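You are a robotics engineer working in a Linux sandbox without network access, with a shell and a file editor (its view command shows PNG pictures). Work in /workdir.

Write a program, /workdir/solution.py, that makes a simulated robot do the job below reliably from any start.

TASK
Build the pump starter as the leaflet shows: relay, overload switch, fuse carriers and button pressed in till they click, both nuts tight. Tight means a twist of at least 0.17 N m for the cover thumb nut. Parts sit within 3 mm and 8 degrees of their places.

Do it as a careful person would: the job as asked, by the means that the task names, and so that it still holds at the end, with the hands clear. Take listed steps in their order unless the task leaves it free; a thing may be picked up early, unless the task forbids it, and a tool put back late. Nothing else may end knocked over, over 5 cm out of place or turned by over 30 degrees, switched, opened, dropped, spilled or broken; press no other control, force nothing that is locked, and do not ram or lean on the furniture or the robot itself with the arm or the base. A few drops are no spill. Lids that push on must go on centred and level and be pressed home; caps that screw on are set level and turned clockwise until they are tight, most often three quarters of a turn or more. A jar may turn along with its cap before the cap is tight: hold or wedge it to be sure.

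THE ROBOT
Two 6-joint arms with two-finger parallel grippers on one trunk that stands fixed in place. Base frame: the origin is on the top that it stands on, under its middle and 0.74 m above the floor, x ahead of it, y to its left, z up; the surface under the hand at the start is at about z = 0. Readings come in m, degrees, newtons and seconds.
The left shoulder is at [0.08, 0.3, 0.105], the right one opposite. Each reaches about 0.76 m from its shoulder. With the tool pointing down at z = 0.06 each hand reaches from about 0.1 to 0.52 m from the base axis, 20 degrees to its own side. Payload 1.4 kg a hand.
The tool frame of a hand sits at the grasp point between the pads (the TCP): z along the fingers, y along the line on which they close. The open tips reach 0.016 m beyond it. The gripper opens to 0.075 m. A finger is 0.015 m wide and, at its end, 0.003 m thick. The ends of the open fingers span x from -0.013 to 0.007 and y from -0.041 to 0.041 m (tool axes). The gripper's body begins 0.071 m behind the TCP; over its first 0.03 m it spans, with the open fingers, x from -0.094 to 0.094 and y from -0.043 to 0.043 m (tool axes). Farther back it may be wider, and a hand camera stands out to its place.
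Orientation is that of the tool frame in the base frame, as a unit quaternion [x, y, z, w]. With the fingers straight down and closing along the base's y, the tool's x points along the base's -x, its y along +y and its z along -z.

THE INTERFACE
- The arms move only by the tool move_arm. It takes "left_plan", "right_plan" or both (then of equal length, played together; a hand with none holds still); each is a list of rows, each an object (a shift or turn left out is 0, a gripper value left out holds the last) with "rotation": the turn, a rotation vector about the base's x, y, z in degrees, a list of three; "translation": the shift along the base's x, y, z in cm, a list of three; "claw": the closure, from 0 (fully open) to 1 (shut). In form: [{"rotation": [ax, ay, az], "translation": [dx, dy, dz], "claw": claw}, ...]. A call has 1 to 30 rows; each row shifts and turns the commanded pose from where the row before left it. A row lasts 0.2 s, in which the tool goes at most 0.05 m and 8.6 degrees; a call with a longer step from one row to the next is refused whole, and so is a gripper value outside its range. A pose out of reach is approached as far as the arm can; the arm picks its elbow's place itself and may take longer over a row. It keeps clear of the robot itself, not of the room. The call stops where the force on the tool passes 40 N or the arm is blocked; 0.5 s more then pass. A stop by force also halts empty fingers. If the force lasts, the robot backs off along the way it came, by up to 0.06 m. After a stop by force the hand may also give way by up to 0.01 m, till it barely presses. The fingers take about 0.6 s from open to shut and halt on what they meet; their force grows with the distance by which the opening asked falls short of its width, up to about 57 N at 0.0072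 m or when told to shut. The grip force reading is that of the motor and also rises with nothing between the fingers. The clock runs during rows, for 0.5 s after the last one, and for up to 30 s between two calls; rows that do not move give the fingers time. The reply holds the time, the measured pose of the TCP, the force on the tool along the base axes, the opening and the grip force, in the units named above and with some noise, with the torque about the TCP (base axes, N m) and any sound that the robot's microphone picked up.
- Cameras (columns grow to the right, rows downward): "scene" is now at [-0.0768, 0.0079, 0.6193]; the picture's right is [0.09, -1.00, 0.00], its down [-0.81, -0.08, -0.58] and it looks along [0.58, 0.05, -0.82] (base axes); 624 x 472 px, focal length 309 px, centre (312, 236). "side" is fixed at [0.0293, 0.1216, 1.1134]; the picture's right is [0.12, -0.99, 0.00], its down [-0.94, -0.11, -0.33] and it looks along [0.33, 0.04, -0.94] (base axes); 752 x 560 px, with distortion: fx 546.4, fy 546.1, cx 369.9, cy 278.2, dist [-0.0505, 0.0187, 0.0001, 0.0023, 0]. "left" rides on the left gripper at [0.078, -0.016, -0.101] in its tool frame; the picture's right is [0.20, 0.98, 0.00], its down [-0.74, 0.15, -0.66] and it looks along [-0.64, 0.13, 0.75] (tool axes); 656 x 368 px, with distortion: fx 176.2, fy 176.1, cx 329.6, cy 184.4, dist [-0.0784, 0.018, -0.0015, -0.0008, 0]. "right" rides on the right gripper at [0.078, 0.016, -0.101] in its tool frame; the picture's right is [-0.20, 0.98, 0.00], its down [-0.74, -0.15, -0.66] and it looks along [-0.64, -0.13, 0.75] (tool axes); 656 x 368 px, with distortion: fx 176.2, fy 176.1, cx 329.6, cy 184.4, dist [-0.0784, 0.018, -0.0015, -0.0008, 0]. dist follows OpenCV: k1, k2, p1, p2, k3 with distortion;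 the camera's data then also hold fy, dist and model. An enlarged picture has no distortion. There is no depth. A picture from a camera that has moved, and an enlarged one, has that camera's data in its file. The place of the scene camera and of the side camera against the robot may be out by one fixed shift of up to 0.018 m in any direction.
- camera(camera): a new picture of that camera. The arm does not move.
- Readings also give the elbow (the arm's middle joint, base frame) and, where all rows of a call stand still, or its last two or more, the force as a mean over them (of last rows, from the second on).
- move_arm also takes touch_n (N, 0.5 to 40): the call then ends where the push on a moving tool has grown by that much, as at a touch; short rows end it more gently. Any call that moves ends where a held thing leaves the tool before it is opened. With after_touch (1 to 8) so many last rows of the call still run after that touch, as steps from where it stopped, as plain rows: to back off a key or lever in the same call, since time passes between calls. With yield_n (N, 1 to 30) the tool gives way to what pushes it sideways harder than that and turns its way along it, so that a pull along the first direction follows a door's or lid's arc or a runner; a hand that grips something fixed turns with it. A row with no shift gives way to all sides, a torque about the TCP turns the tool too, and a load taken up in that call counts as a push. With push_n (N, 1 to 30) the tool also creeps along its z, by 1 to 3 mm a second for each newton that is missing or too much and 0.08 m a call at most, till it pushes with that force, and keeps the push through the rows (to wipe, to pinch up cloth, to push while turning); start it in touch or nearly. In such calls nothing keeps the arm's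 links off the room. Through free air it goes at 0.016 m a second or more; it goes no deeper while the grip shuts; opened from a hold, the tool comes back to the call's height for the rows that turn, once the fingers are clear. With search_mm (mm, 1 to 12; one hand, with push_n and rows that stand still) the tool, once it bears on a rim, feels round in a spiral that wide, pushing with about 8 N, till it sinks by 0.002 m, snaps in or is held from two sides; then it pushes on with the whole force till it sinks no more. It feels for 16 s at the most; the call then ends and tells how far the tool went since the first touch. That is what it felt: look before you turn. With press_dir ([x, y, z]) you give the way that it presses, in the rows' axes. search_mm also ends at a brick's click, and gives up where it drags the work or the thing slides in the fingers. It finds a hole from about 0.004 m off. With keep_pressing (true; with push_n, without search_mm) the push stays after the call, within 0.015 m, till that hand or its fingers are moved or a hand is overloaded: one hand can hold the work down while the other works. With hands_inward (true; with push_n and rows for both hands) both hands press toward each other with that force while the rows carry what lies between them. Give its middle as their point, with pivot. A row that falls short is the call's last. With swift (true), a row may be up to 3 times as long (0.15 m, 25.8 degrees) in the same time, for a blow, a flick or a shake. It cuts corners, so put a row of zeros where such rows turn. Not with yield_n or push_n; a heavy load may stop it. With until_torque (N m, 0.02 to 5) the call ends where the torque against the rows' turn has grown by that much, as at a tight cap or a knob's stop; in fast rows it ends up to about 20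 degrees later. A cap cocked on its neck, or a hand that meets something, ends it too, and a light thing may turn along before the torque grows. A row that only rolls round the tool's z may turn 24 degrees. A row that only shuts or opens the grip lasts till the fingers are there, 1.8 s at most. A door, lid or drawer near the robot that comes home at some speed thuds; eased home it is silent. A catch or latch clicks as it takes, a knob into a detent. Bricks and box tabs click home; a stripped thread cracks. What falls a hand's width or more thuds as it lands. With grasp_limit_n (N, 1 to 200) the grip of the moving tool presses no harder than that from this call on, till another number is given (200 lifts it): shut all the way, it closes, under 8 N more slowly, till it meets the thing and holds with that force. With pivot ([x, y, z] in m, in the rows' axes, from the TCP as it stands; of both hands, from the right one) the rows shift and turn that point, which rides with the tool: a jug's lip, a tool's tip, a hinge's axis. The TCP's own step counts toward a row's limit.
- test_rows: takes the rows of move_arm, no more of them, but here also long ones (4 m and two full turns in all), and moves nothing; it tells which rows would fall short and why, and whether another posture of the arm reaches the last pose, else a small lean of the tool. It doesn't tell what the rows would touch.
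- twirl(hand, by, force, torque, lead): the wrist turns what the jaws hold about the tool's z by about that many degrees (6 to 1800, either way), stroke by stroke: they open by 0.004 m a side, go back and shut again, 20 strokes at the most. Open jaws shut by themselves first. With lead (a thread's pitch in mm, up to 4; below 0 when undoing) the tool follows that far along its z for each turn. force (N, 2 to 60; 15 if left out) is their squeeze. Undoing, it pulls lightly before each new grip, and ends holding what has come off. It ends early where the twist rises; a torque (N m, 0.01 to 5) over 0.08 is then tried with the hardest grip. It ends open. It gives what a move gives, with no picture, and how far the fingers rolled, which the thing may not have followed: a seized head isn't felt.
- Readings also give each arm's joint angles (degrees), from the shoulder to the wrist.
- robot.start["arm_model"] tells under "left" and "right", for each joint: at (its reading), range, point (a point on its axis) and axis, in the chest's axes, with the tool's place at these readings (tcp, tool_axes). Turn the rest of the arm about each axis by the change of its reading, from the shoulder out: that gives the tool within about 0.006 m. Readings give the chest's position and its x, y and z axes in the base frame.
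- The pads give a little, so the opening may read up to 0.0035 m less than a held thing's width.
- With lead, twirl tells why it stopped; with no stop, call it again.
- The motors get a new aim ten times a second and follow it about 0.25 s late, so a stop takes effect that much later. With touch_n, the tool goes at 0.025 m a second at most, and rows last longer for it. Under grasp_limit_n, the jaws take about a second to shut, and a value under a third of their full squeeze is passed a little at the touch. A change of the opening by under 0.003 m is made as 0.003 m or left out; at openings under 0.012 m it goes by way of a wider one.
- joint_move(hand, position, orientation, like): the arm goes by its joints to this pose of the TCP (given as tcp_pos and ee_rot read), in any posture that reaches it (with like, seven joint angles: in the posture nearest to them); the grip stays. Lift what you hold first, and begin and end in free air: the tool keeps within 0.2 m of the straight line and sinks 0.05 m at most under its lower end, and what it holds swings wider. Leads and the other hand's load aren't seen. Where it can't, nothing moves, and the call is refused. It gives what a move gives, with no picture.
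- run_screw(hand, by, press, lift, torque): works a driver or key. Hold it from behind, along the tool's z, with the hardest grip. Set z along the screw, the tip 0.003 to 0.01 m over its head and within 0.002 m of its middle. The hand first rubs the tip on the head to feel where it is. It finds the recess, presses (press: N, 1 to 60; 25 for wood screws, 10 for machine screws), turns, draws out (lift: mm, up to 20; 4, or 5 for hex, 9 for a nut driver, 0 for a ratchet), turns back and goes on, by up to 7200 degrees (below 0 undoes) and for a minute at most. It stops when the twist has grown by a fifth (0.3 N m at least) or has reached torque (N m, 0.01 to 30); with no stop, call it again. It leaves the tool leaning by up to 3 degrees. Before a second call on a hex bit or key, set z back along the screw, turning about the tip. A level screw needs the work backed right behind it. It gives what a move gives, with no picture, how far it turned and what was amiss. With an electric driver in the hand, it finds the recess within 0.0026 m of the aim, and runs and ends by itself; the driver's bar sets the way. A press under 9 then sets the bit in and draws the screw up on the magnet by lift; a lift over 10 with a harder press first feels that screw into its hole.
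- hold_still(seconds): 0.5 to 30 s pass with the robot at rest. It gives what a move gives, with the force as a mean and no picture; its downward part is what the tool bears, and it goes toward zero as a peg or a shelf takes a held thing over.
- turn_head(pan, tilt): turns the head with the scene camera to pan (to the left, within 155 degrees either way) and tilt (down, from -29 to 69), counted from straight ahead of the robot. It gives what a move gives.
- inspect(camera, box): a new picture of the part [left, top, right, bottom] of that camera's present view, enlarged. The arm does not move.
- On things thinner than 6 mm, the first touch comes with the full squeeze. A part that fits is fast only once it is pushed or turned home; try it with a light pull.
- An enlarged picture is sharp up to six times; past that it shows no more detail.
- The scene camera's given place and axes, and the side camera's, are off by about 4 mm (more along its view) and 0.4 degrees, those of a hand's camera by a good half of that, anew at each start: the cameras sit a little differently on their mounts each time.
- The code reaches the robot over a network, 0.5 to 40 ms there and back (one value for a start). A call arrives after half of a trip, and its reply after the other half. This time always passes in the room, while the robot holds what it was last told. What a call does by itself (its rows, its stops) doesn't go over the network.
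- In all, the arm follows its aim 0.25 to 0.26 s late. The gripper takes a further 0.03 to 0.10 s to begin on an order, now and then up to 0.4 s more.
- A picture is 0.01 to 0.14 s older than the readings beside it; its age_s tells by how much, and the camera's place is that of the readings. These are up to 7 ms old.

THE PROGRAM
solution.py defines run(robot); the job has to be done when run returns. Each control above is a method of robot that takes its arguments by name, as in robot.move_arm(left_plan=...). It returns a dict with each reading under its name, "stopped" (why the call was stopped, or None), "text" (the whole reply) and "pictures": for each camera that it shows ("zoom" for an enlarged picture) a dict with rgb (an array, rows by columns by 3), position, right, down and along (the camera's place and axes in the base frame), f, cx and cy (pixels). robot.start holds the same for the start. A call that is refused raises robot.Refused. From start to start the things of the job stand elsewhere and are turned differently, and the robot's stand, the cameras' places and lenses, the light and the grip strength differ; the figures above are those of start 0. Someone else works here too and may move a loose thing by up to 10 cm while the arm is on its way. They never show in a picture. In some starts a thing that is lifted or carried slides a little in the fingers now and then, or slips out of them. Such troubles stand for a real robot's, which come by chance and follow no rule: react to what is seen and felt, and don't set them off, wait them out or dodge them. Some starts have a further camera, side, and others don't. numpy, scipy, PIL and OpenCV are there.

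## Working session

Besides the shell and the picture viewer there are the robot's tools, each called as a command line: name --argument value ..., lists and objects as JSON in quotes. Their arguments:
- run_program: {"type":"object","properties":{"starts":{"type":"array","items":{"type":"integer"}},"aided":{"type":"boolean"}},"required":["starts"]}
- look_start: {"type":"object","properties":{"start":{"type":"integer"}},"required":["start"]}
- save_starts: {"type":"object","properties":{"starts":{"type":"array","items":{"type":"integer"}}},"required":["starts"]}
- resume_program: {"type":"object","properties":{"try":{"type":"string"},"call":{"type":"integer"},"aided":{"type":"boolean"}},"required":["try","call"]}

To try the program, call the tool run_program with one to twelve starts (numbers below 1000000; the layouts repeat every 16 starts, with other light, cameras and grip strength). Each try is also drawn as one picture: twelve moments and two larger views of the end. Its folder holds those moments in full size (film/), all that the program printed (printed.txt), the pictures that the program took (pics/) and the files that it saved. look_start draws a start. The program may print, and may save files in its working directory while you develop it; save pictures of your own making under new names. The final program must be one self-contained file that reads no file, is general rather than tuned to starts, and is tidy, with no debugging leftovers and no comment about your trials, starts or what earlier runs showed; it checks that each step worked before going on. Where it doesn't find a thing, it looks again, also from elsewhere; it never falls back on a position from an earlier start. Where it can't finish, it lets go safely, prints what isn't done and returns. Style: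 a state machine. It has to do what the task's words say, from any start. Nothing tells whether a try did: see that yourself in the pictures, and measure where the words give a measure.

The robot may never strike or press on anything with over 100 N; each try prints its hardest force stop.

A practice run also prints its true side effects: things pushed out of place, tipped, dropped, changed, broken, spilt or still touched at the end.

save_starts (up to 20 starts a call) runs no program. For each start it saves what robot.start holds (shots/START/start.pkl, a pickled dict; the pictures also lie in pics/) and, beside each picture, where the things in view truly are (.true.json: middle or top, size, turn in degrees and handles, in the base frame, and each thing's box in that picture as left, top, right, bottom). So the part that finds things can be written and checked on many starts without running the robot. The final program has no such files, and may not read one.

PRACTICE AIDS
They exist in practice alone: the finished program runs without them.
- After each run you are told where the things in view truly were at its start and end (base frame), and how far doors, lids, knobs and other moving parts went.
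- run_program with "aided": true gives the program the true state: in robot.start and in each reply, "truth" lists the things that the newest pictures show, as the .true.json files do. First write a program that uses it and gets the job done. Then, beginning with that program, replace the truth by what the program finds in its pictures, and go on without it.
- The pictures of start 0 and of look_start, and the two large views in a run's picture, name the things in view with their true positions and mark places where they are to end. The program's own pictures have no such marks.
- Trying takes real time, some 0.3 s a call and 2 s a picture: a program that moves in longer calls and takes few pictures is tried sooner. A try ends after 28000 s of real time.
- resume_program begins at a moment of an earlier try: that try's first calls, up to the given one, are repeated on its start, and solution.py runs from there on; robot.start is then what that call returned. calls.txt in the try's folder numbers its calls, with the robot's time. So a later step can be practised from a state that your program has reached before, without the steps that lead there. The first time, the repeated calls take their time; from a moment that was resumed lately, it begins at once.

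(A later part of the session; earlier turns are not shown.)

```bash
cd /workdir; cat src/g_robot.py src/i_plan.py
```

```text
# --------------------------------------------------------------------------------------------
# Cameras and arms
# --------------------------------------------------------------------------------------------


class Setback(Exception):
    """Something didn't go as planned, and the job has to take stock again."""


class Camera:
    """A camera whose believed pose, self.pose, is kept up to date by locate()."""

    def __init__(self, robot, name):
        self.robot, self.name = robot, name
        self.lens = robot.camera(camera=name)["pictures"][name]
        self.mat = View(self.lens).mat

    def picture(self):
        view = View(self.robot.camera(camera=self.name)["pictures"][self.name])
        view.pose = self.locate(view.given)
        return view

    def pixels(self, points):
        """Where points are in the whole picture, and that picture's size."""
        local = apply(inv(self.pose), points)
        flat = local[:, :2] / np.maximum(local[:, 2:], 20)
        square = np.minimum((flat ** 2).sum(1, keepdims=True), 3)
        k1, k2 = self.lens.get("dist", (0, 0))[:2]
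        pixels = flat * (1 + k1 * square + k2 * square ** 2) * self.lens["f"] + (self.lens["cx"], self.lens["cy"])
        return pixels, np.array(np.shape(self.lens["rgb"])[1::-1])

    def close_up(self, points, margin):
        """An enlarged picture of these points and a margin round them."""
        points = np.reshape(points, (-1, 3))
        pixels, size = self.pixels(np.vstack([points + side * margin * self.pose[:3, axis]
                                              for side in (-1, 1) for axis in (0, 1)]))
        low, high = np.clip(pixels.min(0), 0, size), np.clip(pixels.max(0), 0, size)
        half = size / 2 * np.clip(((high - low) / size).max(), 1 / 6, 1)
        middle = np.clip((low + high) / 2, half, size - half)
        box = [int(round(edge)) for edge in (*(middle - half), *(middle + half))]
        view = View(self.robot.inspect(camera=self.name, box=box)["pictures"]["zoom"], self.mat)
        view.pose = self.locate(view.given)
        return view


class Head(Camera):
    """The scene camera. It is set right by the housing, which stands level on the mat."""

    def __init__(self, robot):
        super().__init__(robot, "scene")
        self.correction = np.eye(4)
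        self.home, self.aim = tuple(robot.start["head pan, tilt"]), (0, 0)
        self.locate(picture_pose(self.lens))

    def locate(self, given):
        self.given, self.pose = given, self.correction @ given
        return self.pose

    def correct(self, seen, true):
        self.correction = true @ inv(seen) @ self.correction
        self.locate(self.given)

    def face(self, pan, tilt):
        """Turns the head this far from where it looked at the start."""
        if (pan, tilt) != self.aim:
            self.robot.turn_head(pan=self.home[0] + pan, tilt=min(self.home[1] + tilt, 68))
            self.aim = pan, tilt
            self.picture()


class Calibration:
    """How an arm's true pose differs from its readings, learnt from sightings of the housing.

    The rows of the errors: the base's pose, the joints' zeros, their gains, their give under
    gravity, their play, and the tool's pose on the wrist.
    """
    USUAL = np.array([[0] * 6, [0] * 6, [0] * 6, [0, 0.1, 0.1, 0, 0.1, 0],
                      [-0.15, -0.03, -0.03, -0.06, -0.1, -0.17], [0] * 6])
    DOUBT = np.array([[12, 12, 5, 0.5, 0.5, 0.3], [1, 2, 2.5, 3, 3, 4], [0.3] * 6,
                      [0.01, 0.15, 0.25, 0.5, 0.6, 0.01], [0.05] * 6, [1.5, 1.5, 1.5, 0.3, 0.3, 0.3]])
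    MIDDLE = np.array([20, 20, 90, 70, 90, 0])

    def __init__(self, side):
        self.side, self.sightings = side, []
        self.set_errors(self.USUAL)

    @property
    def ready(self):
        return len(self.sightings) >= 3

    def set_errors(self, errors):
        self.errors = errors
        self.base, self.end = (shift(*row[:3]) @ turn(row[3:]) for row in errors[[0, 5]])

    def twist(self, joints, play):
        """How far each joint truly is from its reading."""
        _, zero, gain, give, slack, _ = self.errors
        torques = gravity_torques(self.side, links(self.side, joints))
        return zero + gain * (joints - self.MIDDLE) / 60 + give * torques + slack * play

    def links(self, joints, play=0):
        chain = [self.base @ link for link in links(self.side, joints + self.twist(joints, play))]
        return chain[:-1] + [chain[-1] @ self.end]

    def joints_for(self, tools, play=0):
        """The readings at which the tool truly has these poses."""
        true = joints_for(self.side, inv(self.base) @ tools @ inv(self.end))
        return true - self.twist(true - self.twist(true, play), play)

    def learn(self, joints, play, in_tool, true, doubts):
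        """Takes in that a thing at a true pose was seen at a pose in the tool's frame."""
        self.sightings.append((joints, play, in_tool, true, doubts))
        joints, play, in_tool, true, doubts = map(np.array, zip(*self.sightings))

        def misfit(scaled):
            self.set_errors(self.USUAL + self.DOUBT * scaled.reshape(6, 6))
            seen = self.links(joints, play)[-1] @ in_tool
            twist = np.degrees(np.cross(true[:, :3, :3], seen[:, :3, :3], axis=1).sum(2) / 2)
            return np.r_[(np.c_[seen[:, :3, 3] - true[:, :3, 3], twist] / doubts).ravel(), scaled]

        start = ((self.errors - self.USUAL) / self.DOUBT).ravel()
        misfit(least_squares(misfit, start, loss="soft_l1", f_scale=2.0, ftol=1e-4).x)


class Arm(Camera):
    """One arm with its camera. Its poses are true ones, as far as they are known.

    A joint trails its command by LAG and its link trails the joint by PLAY; drag and slack keep
    track of the side to which each does so.
    """
    LAG, PLAY = 0.15, 0.15

    def __init__(self, robot, side):
        super().__init__(robot, side)
        self.side, self.model, self.local = side, Calibration(side), np.eye(4)
        self.held, self.grip, self.grip_merit = None, None, 0.0
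        self.aimed, self.clicked = None, False
        self.drag, self.slack = np.zeros((2, 6))
        self.given_mount = self.mount = inv(self.reading_in(robot.start)) @ picture_pose(self.lens)
        self.take(robot.start)

    def reading_in(self, reply):
        reading = shift(*np.array(reply[self.side + "_tcp_pos"]) * 1000)
        reading[:3, :3] = Rotation.from_quat(reply[self.side + "_ee_rot"]).as_matrix()
        return reading

    def take(self, reply):
        """Takes in the readings of a reply."""
        self.gap = reply[self.side + "_finger_gap"] * 1000
        sounds = "".join(line for line in reply["text"].splitlines() if line.startswith("heard"))
        self.clicked |= "snap" in sounds or "click" in sounds
        self.joints = np.delete(np.array(reply[self.side + "_joint angles"], float), 2)
        self.locate(self.reading_in(reply) @ self.given_mount)

    def locate(self, given):
        self.reading = given @ inv(self.given_mount)
        finer = joints_for(self.side, self.reading)
        if np.abs(finer - self.joints).max() < 2:
            self.joints = finer
        self.slack = np.clip(self.slack, self.joints - self.PLAY, self.joints + self.PLAY)
        self.play = (self.joints - self.slack) / self.PLAY
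        self.tool = self.local @ self.model.links(self.joints, self.play)[-1]
        self.pose = self.tool @ self.mount
        return self.pose

    def correct(self, seen, true, learn):
        """Takes in that a thing seen at one pose is at the other: for here, and with learn for good."""
        in_tool = inv(self.tool) @ seen
        if learn:
            self.model.learn(self.joints, self.play, in_tool, true, (0.8, 0.8, 0.8, 0.2, 0.2, 0.2))
        self.set_local(true @ inv(self.model.links(self.joints, self.play)[-1] @ in_tool))

    def set_local(self, local):
        self.local = local
        self.locate(self.reading @ self.given_mount)

    def forget_local(self):
        self.set_local(np.eye(4))

    def links(self, joints):
        return [self.local @ link for link in self.model.links(joints)]

    def joints_for(self, tools, play=0):
        return self.model.joints_for(inv(self.local) @ tools, play)

    def hand(self, tool, gap):
        """The hand's pieces, each a body with its pose."""
        return fingers_at(tool, gap) + [(PALMS[self.side], tool)]

    def scene(self):
        chain = self.links(self.joints)
        return self.hand(self.tool, self.gap) + [(limb, chain[link]) for link, limb in LIMBS.items()]

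    def send(self, rows, **options):
        """Plays rows until they end or are stopped; gives the last reply."""
        for first in range(0, len(rows), 30):
            reply = self.robot.move_arm(**{self.side + "_plan": rows[first:first + 30]}, **options)
            self.take(reply)
            if reply["stopped"]:
                break
        return reply

    def rows(self, path, stride, swing=8.3):
        """The rows that lead from where the arm is through a list of joint readings."""
        if not np.isfinite(path).all():
            raise Setback("a pose is out of reach")
        rows, last, drag = [], self.reading, self.drag
        for before, joints in zip([self.joints, *path], path):
            self.drag = np.clip(self.drag + (joints - before) / 0.08, -1, 1)
            pose = links(self.side, joints + self.LAG * (self.drag - drag))[-1]
            step, twist = pose[:3, 3] - last[:3, 3], turn_between(last, pose)
            count = int(max(norm(step) / stride, norm(twist) / swing)) + 1
            rows += [{"translation": (step / count / 10).tolist(), "rotation": (twist / count).tolist()}] * count
            last = pose
        for joints in path[:-1]:
            self.slack = np.clip(self.slack, joints - self.PLAY, joints + self.PLAY)
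        return rows

    def line(self, *goals):
        """Joint readings along the straight ways through these poses."""
        tools = [self.tool]
        for start, goal in zip([self.tool, *goals], goals):
            count = int(max(norm(goal[:3, 3] - start[:3, 3]) / 20, norm(turn_between(start, goal)) / 7.7)) + 1
            tools += [blend(start, goal, (k + 1) / count) for k in range(count)]
        tools, self.aimed = np.array(tools[1:]), goals[-1]
        return self.joints_for(tools, np.clip((self.joints_for(tools) - self.slack) / self.PLAY, -1, 1))

    def follow(self, path, stride=20):
        """Goes through joint readings in free air."""
        stopped = self.send(self.rows(path, stride))["stopped"]
        if stopped:
            raise Setback(f"the {self.side} arm was stopped: {stopped}")

    def sweep(self, postures):
        """Goes through postures by turning the joints evenly, with a short halt at each."""
        path, last = [], self.joints
        for posture in postures:
            tools = links(self.side, np.linspace(last, posture, 11))[-1]
            length = norm(np.diff(tools[:, :3, 3], axis=0), axis=1).max() * 10
            twist = max(norm(turn_between(a, b)) for a, b in zip(tools, tools[1:])) * 10
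            path += [*np.linspace(last, posture, int(max(length / 38, twist / 8)) + 2)[1:], posture]
            last = posture
        self.follow(path, 45)
        if np.abs(self.joints - last).max() > 8:
            raise Setback(f"the {self.side} arm doesn't get to where it was sent")

    def move(self, goal, stride=20, within=None):
        """Goes straight to a pose, and goes on correcting until it is within so many mm."""
        self.follow(self.line(goal), stride)
        for _ in range(4 if within else 0):
            if norm(goal[:3, 3] - self.tool[:3, 3]) < within and norm(turn_between(self.tool, goal)) < 0.8:
                break
            self.follow(self.line(blend(self.tool, goal, 0.75)))
        if within and norm(goal[:3, 3] - self.tool[:3, 3]) > within + 4:
            raise Setback(f"the {self.side} hand doesn't get to where it was sent")

    def sink(self, depth):
        """Aims the tool lower by this much, whether or not something holds it up."""
        aimed = shift(z=-depth) @ self.aimed
        self.move(shift(z=-depth) @ self.tool, 1.6)
        self.aimed = aimed

    def ease_off(self, rise):
        """Takes back what the last move fell short of its goal, and goes up."""
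        self.move(shift(*(self.tool - self.aimed)[:3, 3]) @ shift(z=rise) @ self.tool, 5)

    def press(self, force):
        """Goes straight down until the push has grown by this force."""
        self.send([{"translation": [0, 0, -0.3]}] * 30, touch_n=force)
        self.aimed = self.tool

    def settle(self):
        """Lets the arm sink until its load stands."""
        self.send([{}] * 5, push_n=2, press_dir=[0, 0, -1])

    def open(self, gap):
        self.send([{"claw": float(np.clip(1 - gap / OPEN_GAP, 0, 1))}], grasp_limit_n=200)

    def squeeze(self, force):
        self.send([{"claw": 1.0}], grasp_limit_n=force)
# --------------------------------------------------------------------------------------------
# Planning: which hand takes a part how, and where it is set down on the way
# --------------------------------------------------------------------------------------------

PICK_SPREAD, NARROW_SPREAD, SEAT_SPREAD, STROKE_SPREAD = 16.0, 9.0, 5.0, 10.0
PICK_LIFT, TRANSFER_COST, SLANTED, SHALLOW, BLIND = 32.0, 8.0, 4.0, 4.5, 14.0


@functools.cache
def grasps(kind):
    """The tool's poses in a part's frame, the widths that they grip, and how poor each is.

    Slanted ones, across a corner, serve to tip a part from one side onto the next. Shallow ones
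    serve where something low is right beside it.
    """
    (half, height), found = kind.handle, []
    tumbles = len(kind.rests) > 1
    sides = [(rz(azimuth), azimuth % 180 == 0) for azimuth in range(0, 360, 15 if half[0] == half[1] else 90)]
    if kind in (RELAY, FUSE):
        sides += [(rx(90), True), (rx(-90), True)]
    for side, square in sides:
        depth, width, top = half if half[0] == half[1] else np.abs(side[:3, :3].T) @ half
        wobble = 0.8 * side[0, 0] ** 2 if kind is COVER else max(0, width - depth) / 10
        for base in (0, 90, 180, 270) if tumbles and (square or not kind.round) else (0,):
            start = shift(z=height) @ side @ ry(base)
            extent = depth if base % 180 else top
            bite = min(kind.bite if width < 17 or kind is not FUSE else 10.5, 2 * extent - 3.5) / 2
            takes = [(tilt, bite, (tilt / 22) ** 2) for tilt in (0, -12, 12, -24, 24, -32)]
            for tilt, bite, poor in takes + [(tilt, 3.3, SHALLOW) for tilt in (0, -18, 18) if tumbles and extent < 12]:
                hand = ry(tilt) @ DOWN @ shift(2, 0, bite - TIP)
                lowest = apply(hand, [(-5.8, 0, TIP), (5.7, 0, TIP)])[:, 2].min()
                found.append((start @ shift(z=extent - 2 * bite - lowest) @ hand, 2 * width, poor + wobble))
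            short = 0.8 * max(0, 10.5 - min(depth, top))
            for tilt in (37, 42, 46) if tumbles and (square or not kind.round) else ():
                found.append((start @ ry(tilt) @ shift(z=short) @ DOWN @ shift(z=-TIP), 2 * width, SLANTED))
    return tuple(map(np.array, zip(*found)))


def leaning(tools, places):
    """The turns by which parts are left leaning when set down, to keep a slanted hand off the mat."""
    slant = np.degrees(np.arcsin(tools[..., 2, 0]))
    angles = np.clip(slant - 38, 0, 8) + np.clip(slant + 47, -8, 0)
    axes = tools[..., :3, 1] * np.radians(angles)[..., None]
    turns = np.tile(np.eye(4), (*angles.shape, 1, 1))
    turns[..., :3, :3] = Rotation.from_rotvec(-axes.reshape(-1, 3)).as_matrix().reshape(*angles.shape, 3, 3)
    turns[..., :3, 3] = places[..., :3, 3] - (turns[..., :3, :3] @ places[..., :3, 3:])[..., 0]
    turns[..., 2, 3] += np.abs(angles) * 0.13
    return turns


def shortfall(room, least, ample):
    """A cost that is nothing with ample room, grows as it gets less, and is endless below least."""
    return np.where(room >= least, 6 * (np.maximum(ample - room, 0) / (ample - least)) ** 2, np.inf)


def seat_poses(bench, step):
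    """The poses in which a step's part may sit."""
    return np.array([bench.housing.pose @ step.seat @ rz(yaw) for yaw in range(0, 360, 15 if step.kind.round else 180)])


def stopovers(bench, part, pose):
    """Poses on free mat for a part that now rests as in this pose, and how cramped each is."""
    kind = part.kind
    cloud = np.vstack([STAND_CLOUD[STAND_CLOUD[:, 2] < 200]]
                      + [apply(thing.pose, thing.kind.cloud) for thing in bench.standing(part)])
    points = pixel_grid((90, -600), (540, 600), 10).reshape(-1, 2)
    free = cKDTree(cloud[:, :2]).query(points)[0] - norm(kind.half[:2])
    reach = np.min([norm(points - shoulder(side)[:2], axis=1) for side in SIGN], 0)
    best = {}
    for point, room, radius in sorted(zip(points, free, reach), key=lambda row: row[1]):
        if room > 14 and 190 < radius < 440 and bench.is_on_mat(point, kind.radius + 35):
            best[tuple(point // 90)] = point, room
    rests = [kind.rests[0]]
    if pose[2, 2] < 0.7:
        up = np.round(pose[2, :3] / np.abs(pose[2, :3]).max() * 0.501)
        ups = [up] if abs(up[2]) < 0.5 else [X, -X] if kind.round else [X, -X, Y, -Y]
        rests += [shift(z=kind.half @ np.abs(up)) @ turn(np.cross(up, Z) * 90) for up in ups]
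    places = [(shift(*point) @ rz(yaw) @ rest, shortfall(room, 0, 70) / 3 + norm(point - pose[:2, 3]) / 300)
              for point, room in best.values() for yaw in range(0, 360, 20) for rest in rests]
    return np.array([place for place, _ in places]).reshape(-1, 4, 4), np.array([cost for _, cost in places])


class Transfer:
    """One carry: the arm, the tool's pose in the part's frame, the width gripped, and where to.

    spread is how much wider than that the fingers open, slack how much less room than usual will do.
    """

    def __init__(self, arm, grasp, width, target, final, cost, spread, slack):
        self.arm, self.grasp, self.width = arm, grasp, width
        self.target, self.final, self.cost, self.spread, self.slack = target, final, cost, spread, slack


class Route:
    """The search for the cheapest chain of carries that brings a part to its seat.

    Places are the part's poses: where it is, its seats, and stopovers on the mat. A hold is an
    arm with a grasp. Reach is worked out for all pairs at once, room only for those that are used.
    """

    def __init__(self, bench, step, part, carrier=None, shunned=(), slack=0.0):
        self.bench, self.step, self.part, self.carrier = bench, step, part, carrier
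        poses, widths, costs = grasps(step.kind)
        self.holds = [(arm, *grasp) for arm in bench.arms for grasp in zip(poses, widths, costs)]
        if carrier:
            self.holds.append((carrier, inv(carrier.grip), carrier.gap, 0.0))
        self.shunned, self.slack, self.narrow = shunned, slack, set()
        self.clouds = {arm: bench.obstacles(arm, part, alone=True) for arm in bench.arms}
        self.trees = {arm: cKDTree(cloud) for arm, cloud in self.clouds.items()}
        self.seats = len(seat_poses(bench, step))
        self.places = np.zeros((0, 4, 4))
        self.pick, self.put = np.zeros((2, 0, len(self.holds)))
        self.checked = set()

    def add(self, places, extra, lift):
        """Adds places, with the cost of taking the part up and of leaving it there by each hold."""
        pick, put = np.full((2, len(places), len(self.holds)), np.inf)
        grips, poor = (np.array([hold[i] for hold in self.holds]) for i in (1, 3))
        for arm in self.bench.arms:
            mine = np.array([hold[0] is arm for hold in self.holds])
            rows, columns = np.nonzero(mine & (places[:, 2, :3] @ grips[:, :3, 2].T < -0.55))
            tools = places[rows] @ grips[columns]
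            room = np.minimum(joint_room(arm.joints_for(tools)), joint_room(arm.joints_for(shift(z=lift) @ tools)) + 1)
            cost = shortfall(room, 4, 16) + poor[columns] / 2
            least = np.where(bool(self.carrier) & (columns == len(self.holds) - 1), -2.0, 2.5)
            pick[rows, columns] = cost + shortfall(altitude(arm.hand(tools, 0)), 2.5, 6) / 2
            leant = leaning(tools, places[rows]) @ tools
            put[rows, columns] = cost + shortfall(altitude(arm.hand(leant, 0)), least, 10) + extra[rows]
        self.places = np.concatenate([self.places, places])
        self.pick, self.put = np.vstack([self.pick, pick]), np.vstack([self.put, put])

    def room(self, arm, tool, gap, lift):
        """The room that the arm has with the tool at a pose, and lifted from it."""
        room = 10.0
        for pose in (tool, shift(z=lift) @ tool):
            if room > -self.slack:
                room = arm_room(arm, arm.joints_for(pose), gap, self.clouds[arm], room)
        return room + self.slack

    def is_hidden(self, arm, tool, place):
        """Whether something would hide the part from the hand's camera, before or after it is taken up."""
        eye, middle = (tool @ arm.mount)[:3, 3], place[:3, 3]
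        lines = [np.linspace(eye + HOVER[0] * Z, middle, 40)[:-3], np.linspace(eye, middle, 30) + PICK_LIFT * Z]
        return self.trees[arm].query(np.vstack(lines), distance_upper_bound=7)[0].min() < 7

    def check(self, place, hold):
        """Adds the cost of being cramped or blind to a pair."""
        arm, grasp, width, poor = self.holds[hold]
        seated = 0 < place <= self.seats
        tool = self.places[place] @ grasp
        if not seated:
            cost = shortfall(self.room(arm, tool, width + PICK_SPREAD, PICK_LIFT), 1.5, 10)
        elif angle_between(grasp[:3, 2], -Z) < 35:
            cost = shortfall(self.room(arm, tool, width + SEAT_SPREAD, self.step.lift), 0.5, 4) + 2 * poor
        else:
            cost = np.inf
        if place == 0 and cost > 6:
            self.narrow.add(hold)
            cost = 4 + shortfall(self.room(arm, tool, width + NARROW_SPREAD, PICK_LIFT), 1.5, 6)
        if not seated and cost < np.inf:
            cost += BLIND * self.is_hidden(arm, tool, self.places[place])
        if seated and self.step.kind is NUT and cost < np.inf:
            cost += stroke_cost(self.bench, arm, tool, self.places[place], width, self.clouds[arm])
        cost += 6 * sum(other is arm and norm(pose - tool) < 4 and norm(turn_between(pose, tool)) < 20
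                        for other, pose in self.shunned)
        self.pick[place, hold] += cost
        self.put[place, hold] += cost
        self.checked.add((place, hold))

    def cheapest(self):
        """The best chain as far as is known: its cost and a list of (from, hold, to)."""
        left = np.full(len(self.places), np.inf)
        left[1:1 + self.seats] = 0
        for _ in range(4):
            onward = (self.put + left[:, None])[1:]
            totals = self.pick + onward.min(0) + TRANSFER_COST
            left = totals.min(1)
            left[1:1 + self.seats] = 0
        chain, place = [], 0
        while np.isfinite(left[0]) and not 0 < place <= self.seats:
            hold = totals[place].argmin()
            chain.append((place, hold, onward[:, hold].argmin() + 1))
            place = chain[-1][2]
        return left[0], chain

    def settle(self):
        for _ in range(600):
            cost, chain = self.cheapest()
            fresh = {(place, hold) for start, hold, end in chain for place in (start, end)} - self.checked
            if not fresh:
                return cost, chain
            for pair in fresh:
                self.check(*pair)
        return np.inf, []

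    def first_transfer(self):
        """The first carry of the best chain, or None if there is no chain."""
        pose = self.carrier.tool @ self.carrier.grip if self.carrier else self.part.pose
        self.add(pose[None], np.zeros(1), PICK_LIFT)
        if self.carrier:
            self.pick[0] = np.r_[np.full(len(self.holds) - 1, np.inf), 0]
            self.checked.add((0, len(self.holds) - 1))
        self.add(seat_poses(self.bench, self.step), np.zeros(self.seats), self.step.lift)
        cost, chain = self.settle()
        if cost > (3.5 if self.carrier else 2.5) * TRANSFER_COST:
            self.add(*stopovers(self.bench, self.part, self.part.pose), PICK_LIFT)
            if self.carrier:
                self.pick[1:, -1] = np.inf
            cost, chain = self.settle()
        if not chain:
            return None
        _, hold, end = chain[0]
        spread = NARROW_SPREAD if hold in self.narrow else PICK_SPREAD
        return Transfer(*self.holds[hold][:3], self.places[end], end <= self.seats, cost, spread, self.slack)


def stroke_range(bench, arm, tool, axis, gap, cloud):
    """How far the tool can turn about an upright axis each way: anticlockwise, clockwise."""
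    about, limits = shift(*axis[:3, 3]), []
    for sign in (1, -1):
        limit = 0
        for angle in range(10, 91, 10):
            turned = about @ rz(sign * angle) @ inv(about) @ tool
            joints = arm.joints_for(turned)
            if joint_room(joints) < 5 or arm_room(arm, joints, gap, cloud, 3.0) < 2:
                break
            limit = angle
        limits.append(limit)
    return limits


def stroke_cost(bench, arm, tool, axis, width, cloud):
    return shortfall(sum(stroke_range(bench, arm, tool, axis, width + STROKE_SPREAD, cloud)), 40, 140) * 2
```

```bash
cd /workdir; cat src/h_bench.py
```

```text
# --------------------------------------------------------------------------------------------
# The bench: where everything is, and safe ways between
# --------------------------------------------------------------------------------------------

TUCKED = np.array([0.0, -10, 100, 86, 90, 0])
PARKED = np.array([-135.0, 10, 80, 86, 90, 0])
LEVERS = np.array([10, 10, 8, 5.5, 4, 2.5])  # mm that the hand may move for a degree of each joint
STAND_CLOUD = STAND.cloud(10)
LIMB_CLOUDS = {link: limb.cloud(25) for link, limb in LIMBS.items()}
BACK_WALL = np.array([(x, 200, z) for x in range(-900, 900, 40) for z in range(0, 500, 40)], float)
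BACKDROP = Body([block((-900, 900), (-900, 900), (200, 210), (150, 150, 150))], 100, relief=0.0)
SURE, CLEAR = 0.55, 0.72
HOVER = (55, 45, 32)


def joint_room(joints):
    """How many degrees a posture is from the nearest limit or from a straight elbow."""
    room = np.minimum(joints - LOWEST, HIGHEST - joints).min(-1)
    return np.nan_to_num(np.minimum(room, (joints[..., 2] - 24) / 2), nan=-1.0)


def arm_room(arm, joints, gap, cloud, enough):
    """The room, up to enough, that an arm has in a posture: from a cloud, and from the robot itself."""
    if not np.isfinite(joints).all():
        return -np.inf
    chain = arm.links(joints)
    pieces = arm.hand(chain[-1], gap) + [(LIMBS[2], chain[2]), (LIMBS[3], chain[3])]
    return clearance(pieces, cloud, 1.5 * own_room(arm.side, joints, enough / 1.5))


def tucked(joints):
    return np.r_[joints[0], TUCKED[1:5], np.clip(joints[5], -60, 60)]


class Bench:
    """What is known of the things and the robot, and the means of finding out more."""

    def __init__(self, robot, kinds):
        self.head = Head(robot)
        self.arms = [Arm(robot, side) for side in SIGN]
        self.housing, self.leaflet = Thing(HOUSING), Thing(LEAFLET)
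        self.parts = [Thing(kind) for kind in kinds]
        self.mat_outline = None
        self.random = np.random.default_rng(0)

    def standing(self, without=None):
        """The things whose places are known and which aren't in a hand."""
        carried = [arm.held for arm in self.arms]
        return [thing for thing in (self.housing, self.leaflet, *self.parts)
                if thing.pose is not None and thing is not without and thing not in carried]

    def loose(self):
        return [part for part in self.parts if not part.fitted and all(part is not arm.held for arm in self.arms)]

    def robot_scene(self):
        return [(STAND, np.eye(4))] + [piece for arm in self.arms for piece in arm.scene()]

    def scene(self, without=None):
        """Everything that a picture may show, as (body, pose)."""
        carried = [(arm.held.kind.body, arm.tool @ arm.grip) for arm in self.arms if arm.held not in (None, without)]
        return self.robot_scene() + carried + [(thing.kind.body, thing.pose)
                                               for thing in self.standing(without) if thing.known]

    def obstacles(self, arm, without=None, alone=False):
        """Points on everything that this arm must not touch; alone leaves the other arm out."""
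        clouds = [STAND_CLOUD] + [apply(thing.pose, thing.kind.cloud) for thing in self.standing(without)]
        if self.leaflet.known:
            clouds.append(apply(self.leaflet.pose, BACK_WALL))
        for other in self.arms:
            if other is not arm and not alone:
                chain = other.links(other.joints)
                clouds += [apply(chain[link], cloud) for link, cloud in LIMB_CLOUDS.items()]
                clouds += [apply(pose, body.points) for body, pose in other.hand(other.tool, other.gap)]
        return np.vstack(clouds)

    # Moving

    def room(self, arm, joints, cloud):
        """How far the arm and its load are, in this posture, from the cloud and the mat."""
        chain = arm.links(joints)
        load = [(arm.held.kind.body, chain[-1] @ arm.grip)] if arm.held else []
        room = min(70.0, altitude(arm.hand(chain[-1], arm.gap) + load))
        room = clearance(load, np.vstack([cloud, apply(chain[1], LIMB_CLOUDS[1])]), room) if load else room
        return arm_room(arm, joints, arm.gap, cloud, room)

    def waypoints(self, arm, end):
        """Postures that may lead away from this one: straight up, lifted back, drawn in, at random."""
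        tool = arm.links(end)[-1]
        above = [end, *arm.joints_for(np.array([shift(z=rise) @ tool for rise in (25, 55, 90)]))]
        lifted = [posture - (0, back, 0, 0, 0, 0) for posture in above for back in (0, 12, 28)]
        near = end - (0, 12, 0, 0, 0, 0) + self.random.normal(size=(30, 6)) * (10, 10, 12, 16, 14, 20)
        return [*lifted[1:], tucked(end), tucked(end) - (0, 15, 15, 0, 0, 0), tucked(end) - (0, 20, 30, 20, 0, 0), *near]

    def way(self, arm, goal, berth, widening):
        """The shortest list of postures to the goal on which the room widens up to berth, or None."""
        cloud, nodes = self.obstacles(arm), [arm.joints, goal]
        ends = [(arm.links(end)[-1][:3, 3], self.room(arm, end, cloud)) for end in nodes]
        nodes = np.array(nodes + [via for end in nodes for via in self.waypoints(arm, end) if joint_room(via) > 2])
        lengths = np.abs(nodes[:, None] - nodes) @ LEVERS + 150
        failures = np.zeros(len(nodes))

        @functools.cache
        def room_at(a, b, share):
            joints = nodes[a] + share * (nodes[b] - nodes[a])
            here = arm.links(joints)[-1][:3, 3]
            needed = min(berth, *(min(0.8 * room, room - 1.5) + widening * norm(here - end) for end, room in ends))
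            return self.room(arm, joints, cloud), needed

        def clear(a, b):
            for node in (a, b):
                if np.less(*room_at(node, node, 0.0)):
                    lengths[node] = lengths[:, node] = np.inf
            share = 0.0
            while share < 1 and np.isfinite(lengths[a, b]):
                room, needed = room_at(a, b, share)
                if room < needed:
                    lengths[a, b] = lengths[b, a] = np.inf
                    failures[[a, b]] += 1
                share += max(room - needed / 2, 6) / (lengths[a, b] - 149)
            return np.isfinite(lengths[a, b])

        for _ in range(250):
            costs = lengths + 100 * failures * (np.arange(len(nodes)) > 1)
            onward, path = dijkstra(costs, indices=1, return_predecessors=True)[1], [0]
            if onward[0] < 0:
                break
            while path[-1] != 1:
                path.append(onward[path[-1]])
            if all(clear(*sorted(pair)) for pair in zip(path, path[1:])):
                return nodes[path[1:]]
        return None

    def travel(self, arm, goal, berth=28.0):
        """Takes the arm to a posture by a way on which it touches nothing."""
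        for other in self.arms:
            if other is not arm and goal is not PARKED:
                self.park(other)
        if self.room(arm, goal, self.obstacles(arm)) < 0:
            raise Setback(f"something is where the {arm.side} arm is to go")
        for share, widening in ((1.0, 0.15), (0.75, 0.08), (0.55, 0.04)):
            postures = self.way(arm, goal, berth * share, widening)
            if postures is not None:
                return arm.sweep(postures)
        raise Setback(f"there is no free way for the {arm.side} arm")

    def hover(self, arm, tool, heights):
        """Takes the tool over a pose, to the first of these heights that is well within reach and free."""
        postures, cloud = arm.joints_for(np.array([shift(z=height) @ tool for height in heights])), self.obstacles(arm, alone=True)
        room = [min(joint_room(joints), 6, self.room(arm, joints, cloud) + 1) if joint_room(joints) > 0 else 0 for joints in postures]
        if max(room) < 1:
            raise Setback("a pose is out of reach")
        self.travel(arm, postures[np.argmax(room)])

    def rise(self, arm):
        """Lifts the hand straight up, as far as it can, if it is close to anything."""
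        for height in HOVER if self.room(arm, arm.joints, self.obstacles(arm)) < 20 else ():
            if joint_room(arm.joints_for(shift(z=height) @ arm.tool)) > 1:
                return arm.move(shift(z=height) @ arm.tool, 10)

    def park(self, arm):
        if np.abs(arm.joints - PARKED).max() > 8:
            self.travel(arm, PARKED)

    def swing_back(self, arm):
        """Parks an arm before anything is known: it is drawn in first, and turns on the spot."""
        arm.sweep([tucked(arm.joints), tucked(PARKED), PARKED])

    # The housing, and the cameras' and arms' errors

    def find_housing(self):
        view, others = self.head.picture(), self.robot_scene()
        for spot in spots(view, hue_picture(view, others), HOUSING):
            zoom = self.head.close_up(spot, 150)
            pose = recognise(zoom, HOUSING, spot, zoom.among(others), HOUSING.rests)[1]
            if pose is not None:
                found = fit([zoom], HOUSING.body, pose, freedoms(pose, (5, 5, 15), (1, 1, 2)), others, (8, 4, 3))
                if found.score > 0.6:
                    self.housing.place(shift(*found.pose[:2, 3]) @ rz(heading(found.pose[:3, 0])))
                    self.head.correct(found.pose, self.housing.pose)
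                    return True
        return False

    def find_surroundings(self):
        """Finds the leaflet and how far the mat goes."""
        view, others = self.head.picture(), self.scene(self.leaflet)
        hue_of = hue_picture(view, others)
        score, pose = find_leaflet(view, hue_of, self.housing.pose)
        if score > 0.6:
            self.leaflet.place(fit([view], LEAFLET.body, pose, on_mat(pose, 10), others, (5, 3)).pose)
        mat, points = from_above(view, hue_of == MAT_HUE, 0.0, 0.0)
        self.mat_outline = ConvexHull(points[cv2.erode(mat, np.ones((7, 7))) > 0][:, :2]).equations

    @property
    def landmark(self):
        """The thing by which the hands find their places: the housing, or the cover that hides it."""
        return next((part for part in self.parts if part.kind is COVER and part.fitted), self.housing)

    def landmark_in(self, view, wide=False):
        """Fits the landmark in a view; wide if the camera may be several degrees off."""
        landmark = self.landmark
        body = HOUSING.body if landmark is self.housing else COVER.outline
        pose, middle = landmark.pose, apply(landmark.pose, (0, 0, 20))
        built = [thing for thing in self.standing(landmark) if thing.fitted or thing is self.housing]
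        attached = [(thing.kind.body, inv(pose) @ thing.pose) for thing in built]
        others = view.among([piece for piece in self.scene(landmark) if all(piece[1] is not thing.pose for thing in built)])
        scale = view.focal[0] / view.depth(middle)
        if wide:
            guesses = []
            for roll in range(-9, 10, 3):
                sight = middle - view.pose[:3, 3]
                rolled = shift(*middle) @ turn(sight / norm(sight) * roll) @ shift(*-middle) @ pose
                pixels, score = slide(view, body, rolled, int(view.focal[0] * 0.16), others)
                guesses.append((score, swing(view, middle, pixels) @ rolled))
            pose = max(guesses, key=lambda guess: guess[0])[1]
        doubt = 2.0 if wide else 0.35
        twists = freedoms(view.pose, turns=[doubt / 2] * 3) + freedoms(pose @ shift(z=20), [4 * doubt] * 3, [doubt] * 3)
        reaches = [int(scale * size) + 3 for size in ((9, 5, 2, 0) if wide else (4, 1.5, 0))]
        return fit([view], body, pose, twists, others, reaches, attached)

    def sight_landmark(self, arm, wide=False, learn=False):
        """Corrects an arm's pose by a close-up of the landmark; gives the view, if it is there."""
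        landmark = self.landmark
        bounds = ((-100, 100), (-66, 66), (0, 45)) if landmark is self.housing else zip(COVER.body.low, COVER.body.high)
        view = arm.close_up(apply(landmark.pose, list(itertools.product(*bounds))), 45 if wide else 5)
        found = self.landmark_in(view, wide)
        if found.score < 0.6 and not wide:
            wider = self.landmark_in(view, True)
            found = wider if wider.score > found.score + 0.08 and wider.count > 400 else found
        if found.score < 0.55 or found.count < 150:
            return None
        arm.correct(found.pose, landmark.pose, learn and found.count > 600 and landmark is self.housing)
        view.pose = arm.pose
        return view

    def find_mount(self, arm):
        """Measures where the hand's camera sits, from its picture of the fingers."""
        fingers = Body([Solid(apply(pose, solid.points), solid.colour)
                        for body, pose in fingers_at(np.eye(4), arm.gap) for solid in body.solids])
        view = arm.close_up(apply(arm.tool, [(0, y, z) for y in (-45, 45) for z in (-25, TIP)]), 8)
        behind, scale = [(BACKDROP, arm.tool)], view.focal[0] / view.depth(arm.tool[:3, 3])
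        start = shift(*view.pose[:3, :2] @ slide(view, fingers, arm.tool, int(10 * scale), behind)[0] / scale) @ arm.tool
        twists = freedoms(arm.pose, (3, 3, 3), (0.2, 0.2, 0.2))
        found = fit([view], fingers, start, twists, behind, (int(3 * scale), 8, 4, 3))
        if found.score > SURE:
            arm.mount = inv(found.pose) @ arm.pose
        return found.score > SURE

    def viewpoints(self, arm, count):
        """Postures, as unlike as can be, from which the hand's camera sees the housing."""
        middle = apply(self.housing.pose, (0, 0, 20))
        facing = -SIGN[arm.side] * heading(middle - shoulder(arm.side))
        joints = self.random.uniform((facing - 45, -30, 50, -50, 45, -100), (facing + 45, 55, 140, 45, 135, 100), (6000, 6))
        joints[:, 3] += 180 - joints[:, 1] - joints[:, 2]
        cameras = arm.links(joints)[-1] @ arm.mount
        x, y, depth = (inv(cameras) @ (*middle, 1)).T[:3]
        good = ((joint_room(joints) > 10) & (np.abs(x) < 0.6 * depth) & (y > -0.5 * depth) & (y < -0.05 * depth)
                & (depth > 170) & (depth < 340) & (cameras[:, 2, 3] > 0.65 * norm([x, y, depth], axis=0)))
        cloud = self.obstacles(arm, alone=True)
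        joints = np.array([q for q in joints[good][:150] if self.room(arm, q, cloud) > 50]).reshape(-1, 6)
        scaled = joints * (2, 2, 1.5, 1, 1.3, 0.6)
        apart = 1 / (1 + norm(joints[:, 3:] - (70, 90, 0), axis=1))
        for k in range(min(count, len(joints))):
            chosen = apart.argmax()
            yield joints[chosen]
            apart = np.minimum(apart if k else np.inf, norm(scaled - scaled[chosen], axis=1))

    def calibrate(self, arm):
        """Learns the arm's errors by looking at the housing from several postures."""
        mounted = self.find_mount(arm)
        for joints in self.viewpoints(arm, 12):
            self.travel(arm, joints, berth=45)
            mounted = mounted or self.find_mount(arm)
            if mounted:
                self.sight_landmark(arm, wide=True, learn=True)
                arm.forget_local()
            if len(arm.model.sightings) >= 6:
                break
        return arm.model.ready

    # The loose parts

    def identify(self, part, view, spot):
        """Tells whether the part is at a spot. To lie otherwise than before, it must fit clearly better so."""
        kind, others = part.kind, view.among(self.scene(part))
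        usual = kind.laid_out if part.pose is None else settled(kind, shift(*-part.pose[:3, 3]) @ part.pose)
        merit, pose = recognise(view, kind, spot, others, [usual])
        belief = 0.6 * (abs(usual[2, 2]) > 0.9)
        if part.tumbled:
            other = recognise(view, kind, spot, others, [rest for rest in kind.rests if norm(rest[2] - usual[2]) > 0.5])
            if other[0] > max(merit, SURE) + 0.08:
                merit, pose = other
            belief = 0.0
        if merit > SURE:
            part.belief = belief
            part.place(oriented(part, view, pose, others))
        return part.known

    def search(self, camera):
        """Checks the loose parts against a new picture and looks in it for those that are missing."""
        view, zooms = camera.picture(), {}
        for part in self.loose():
            if part.known and agreement(view, part.kind, part.pose, self.scene(part)) < 0.3:
                part.lose()
        missing = [part for part in self.loose() if not part.known]
        for part in sorted(missing, key=lambda part: (part.tumbled, part.kind.hue == NO_HUE)):
            for spot in filter(self.is_on_mat, spots(view, hue_picture(view, self.scene()), part.kind)):
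                key = (*(spot[:2] // 12), part.kind is COVER)
                if key not in zooms:
                    zooms[key] = camera.close_up(spot, 1.3 * part.kind.radius + 20)
                if self.identify(part, zooms[key], spot):
                    break

    def is_on_mat(self, point, margin=-25.0):
        return (self.mat_outline @ (*point[:2], 1)).max() < -margin

    def is_taken(self, pose, part):
        """Whether another thing stands where this part would in this pose."""
        clouds = [apply(thing.pose, thing.kind.cloud) for thing in self.standing(part)]
        return clearance([(part.kind.body, pose)], np.vstack(clouds)) < 8

    def sight_part(self, arm, part):
        """Measures a loose part and its neighbours from close by, and the hand's height by it."""
        kind, pose = part.kind, part.pose
        view = arm.close_up(pose[:3, 3], kind.radius + 30)
        others = view.among(self.scene(part))
        scale = view.focal[0] / view.depth(pose[:3, 3])
        pose = swing(view, pose[:3, 3], slide(view, kind.body, pose, int(9 * scale), others)[0]) @ pose
        pose = shift(*pose[:3, 3]) @ shift(*-part.pose[:3, 3]) @ part.pose
        merit, pose = refit(view, part, pose, freedoms(shift(*pose[:3, 3]), (4, 4, 1.5), (0.4, 0.4, 6)), others)
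        if merit < SURE:
            return False
        resting = settled(kind, pose)
        arm.set_local(shift(z=resting[2, 3] - pose[2, 3]) @ arm.local)
        part.place(resting)
        view.pose = arm.pose
        for other in self.loose():
            if other is not part and other.known and norm(other.pose[:2, 3] - resting[:2, 3]) < other.kind.radius + 70:
                merit, pose = refit(view, other, other.pose, on_mat(other.pose, 4), view.among(self.scene(other)))
                if merit > SURE:
                    other.place(settled(other.kind, pose))
        return True

    def load_in(self, view, arm, grip, doubt, pivot):
        """The merit and the grip of the held part in a view; it may have slid by doubt and turned by pivot."""
        kind = arm.held.kind
        pose = arm.tool @ squared(kind, grip)
        pads = frame(*arm.tool[:3, :3].T, apply(pose, Z * kind.handle[1]))
        twists = freedoms(pads, (doubt, 0.4, doubt), (0.4, pivot, 0.4))
        twists += freedoms(pose, turns=(0, 0, doubt)) if kind is COVER else []
        merit, pose = refit(view, arm.held, pose, twists, view.among(self.scene(arm.held)), doubt)
        return merit, inv(arm.tool) @ pose

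    def sight_load(self, arm):
        """Measures how the part sits in the fingers; tells whether it can be made out there.

        A fit that has it turned must be clearly the better one. Where it hasn't moved in the
        picture, the clearest measurement so far stays.
        """
        kind = arm.held.kind
        view = arm.close_up(apply(arm.tool @ arm.grip, kind.body.points), 9)
        merit, grip = self.load_in(view, arm, arm.grip, 3, 1.0 if kind.round else 4.0)
        bar = merit + 0.03
        for pitch in (0, 10, -10, 22, -22):
            if merit < CLEAR or pitch == 0 and kind.round:
                pose = arm.tool @ ry(pitch) @ arm.grip
                reach = int(12 * view.focal[0] / view.depth(pose[:3, 3]))
                pixels = slide(view, kind.outline, pose, reach, view.among(self.scene(arm.held)))[0]
                other = self.load_in(view, arm, inv(arm.tool) @ swing(view, pose[:3, 3], pixels) @ pose, 4, 8)
                if other[0] > max(bar + norm(turn_between(arm.grip, other[1])) / 150, merit):
                    merit, grip = other
        before, after = (view.project(apply(arm.tool @ pose, kind.body.points)) for pose in (arm.grip, grip))
        moved = norm(after - before, axis=1).max() * view.depth(arm.tool[:3, 3]) / view.focal[0]
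        if merit > SURE and (moved > 0.6 or merit > arm.grip_merit):
            arm.grip, arm.grip_merit = grip, merit
        return merit > SURE

    def sight_stud(self, arm, seat):
        """A nut's seat, set right by where the dark ring under its stud's tip is seen."""
        (radius, height), middle = STUD_RING, seat[:3, 3]
        view = arm.close_up(middle + height * Z, 14)
        angles = np.radians(heading(view.pose[:3, 3] - middle) + np.linspace(-75, 75, 15))
        outward = np.c_[np.cos(angles), np.sin(angles), 0 * angles]
        shifts = pixel_grid((-5, -5), (5.1, 5.1), 0.2).reshape(-1, 2) @ np.eye(2, 3)
        ring = middle + height * Z + shifts[:, None] + radius * outward
        cone, dark, shank = (view.sample(view.project(points))[..., 0]
                             for points in (ring + 0.7 * Z - 0.6 * outward, ring, ring - 1.1 * Z + 0.1 * outward))
        scores = np.tanh((np.minimum(cone, shank) - dark) / 0.4).mean(1)
        return shift(*shifts[scores.argmax()]) @ seat if scores.max() > 0.3 else seat

    def sight_fitted(self, camera, part, doubt):
        """The merit and the pose of a part that is meant to be upright where it was left."""
        view = camera.close_up(apply(part.pose, part.kind.body.points), 12)
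        twists = freedoms(part.pose, doubt, (2.5, 2.5, 0) if part.kind is NUT else (1.5, 1.5, 1))
        return refit(view, part, part.pose, twists, view.among(self.scene(part)))
```

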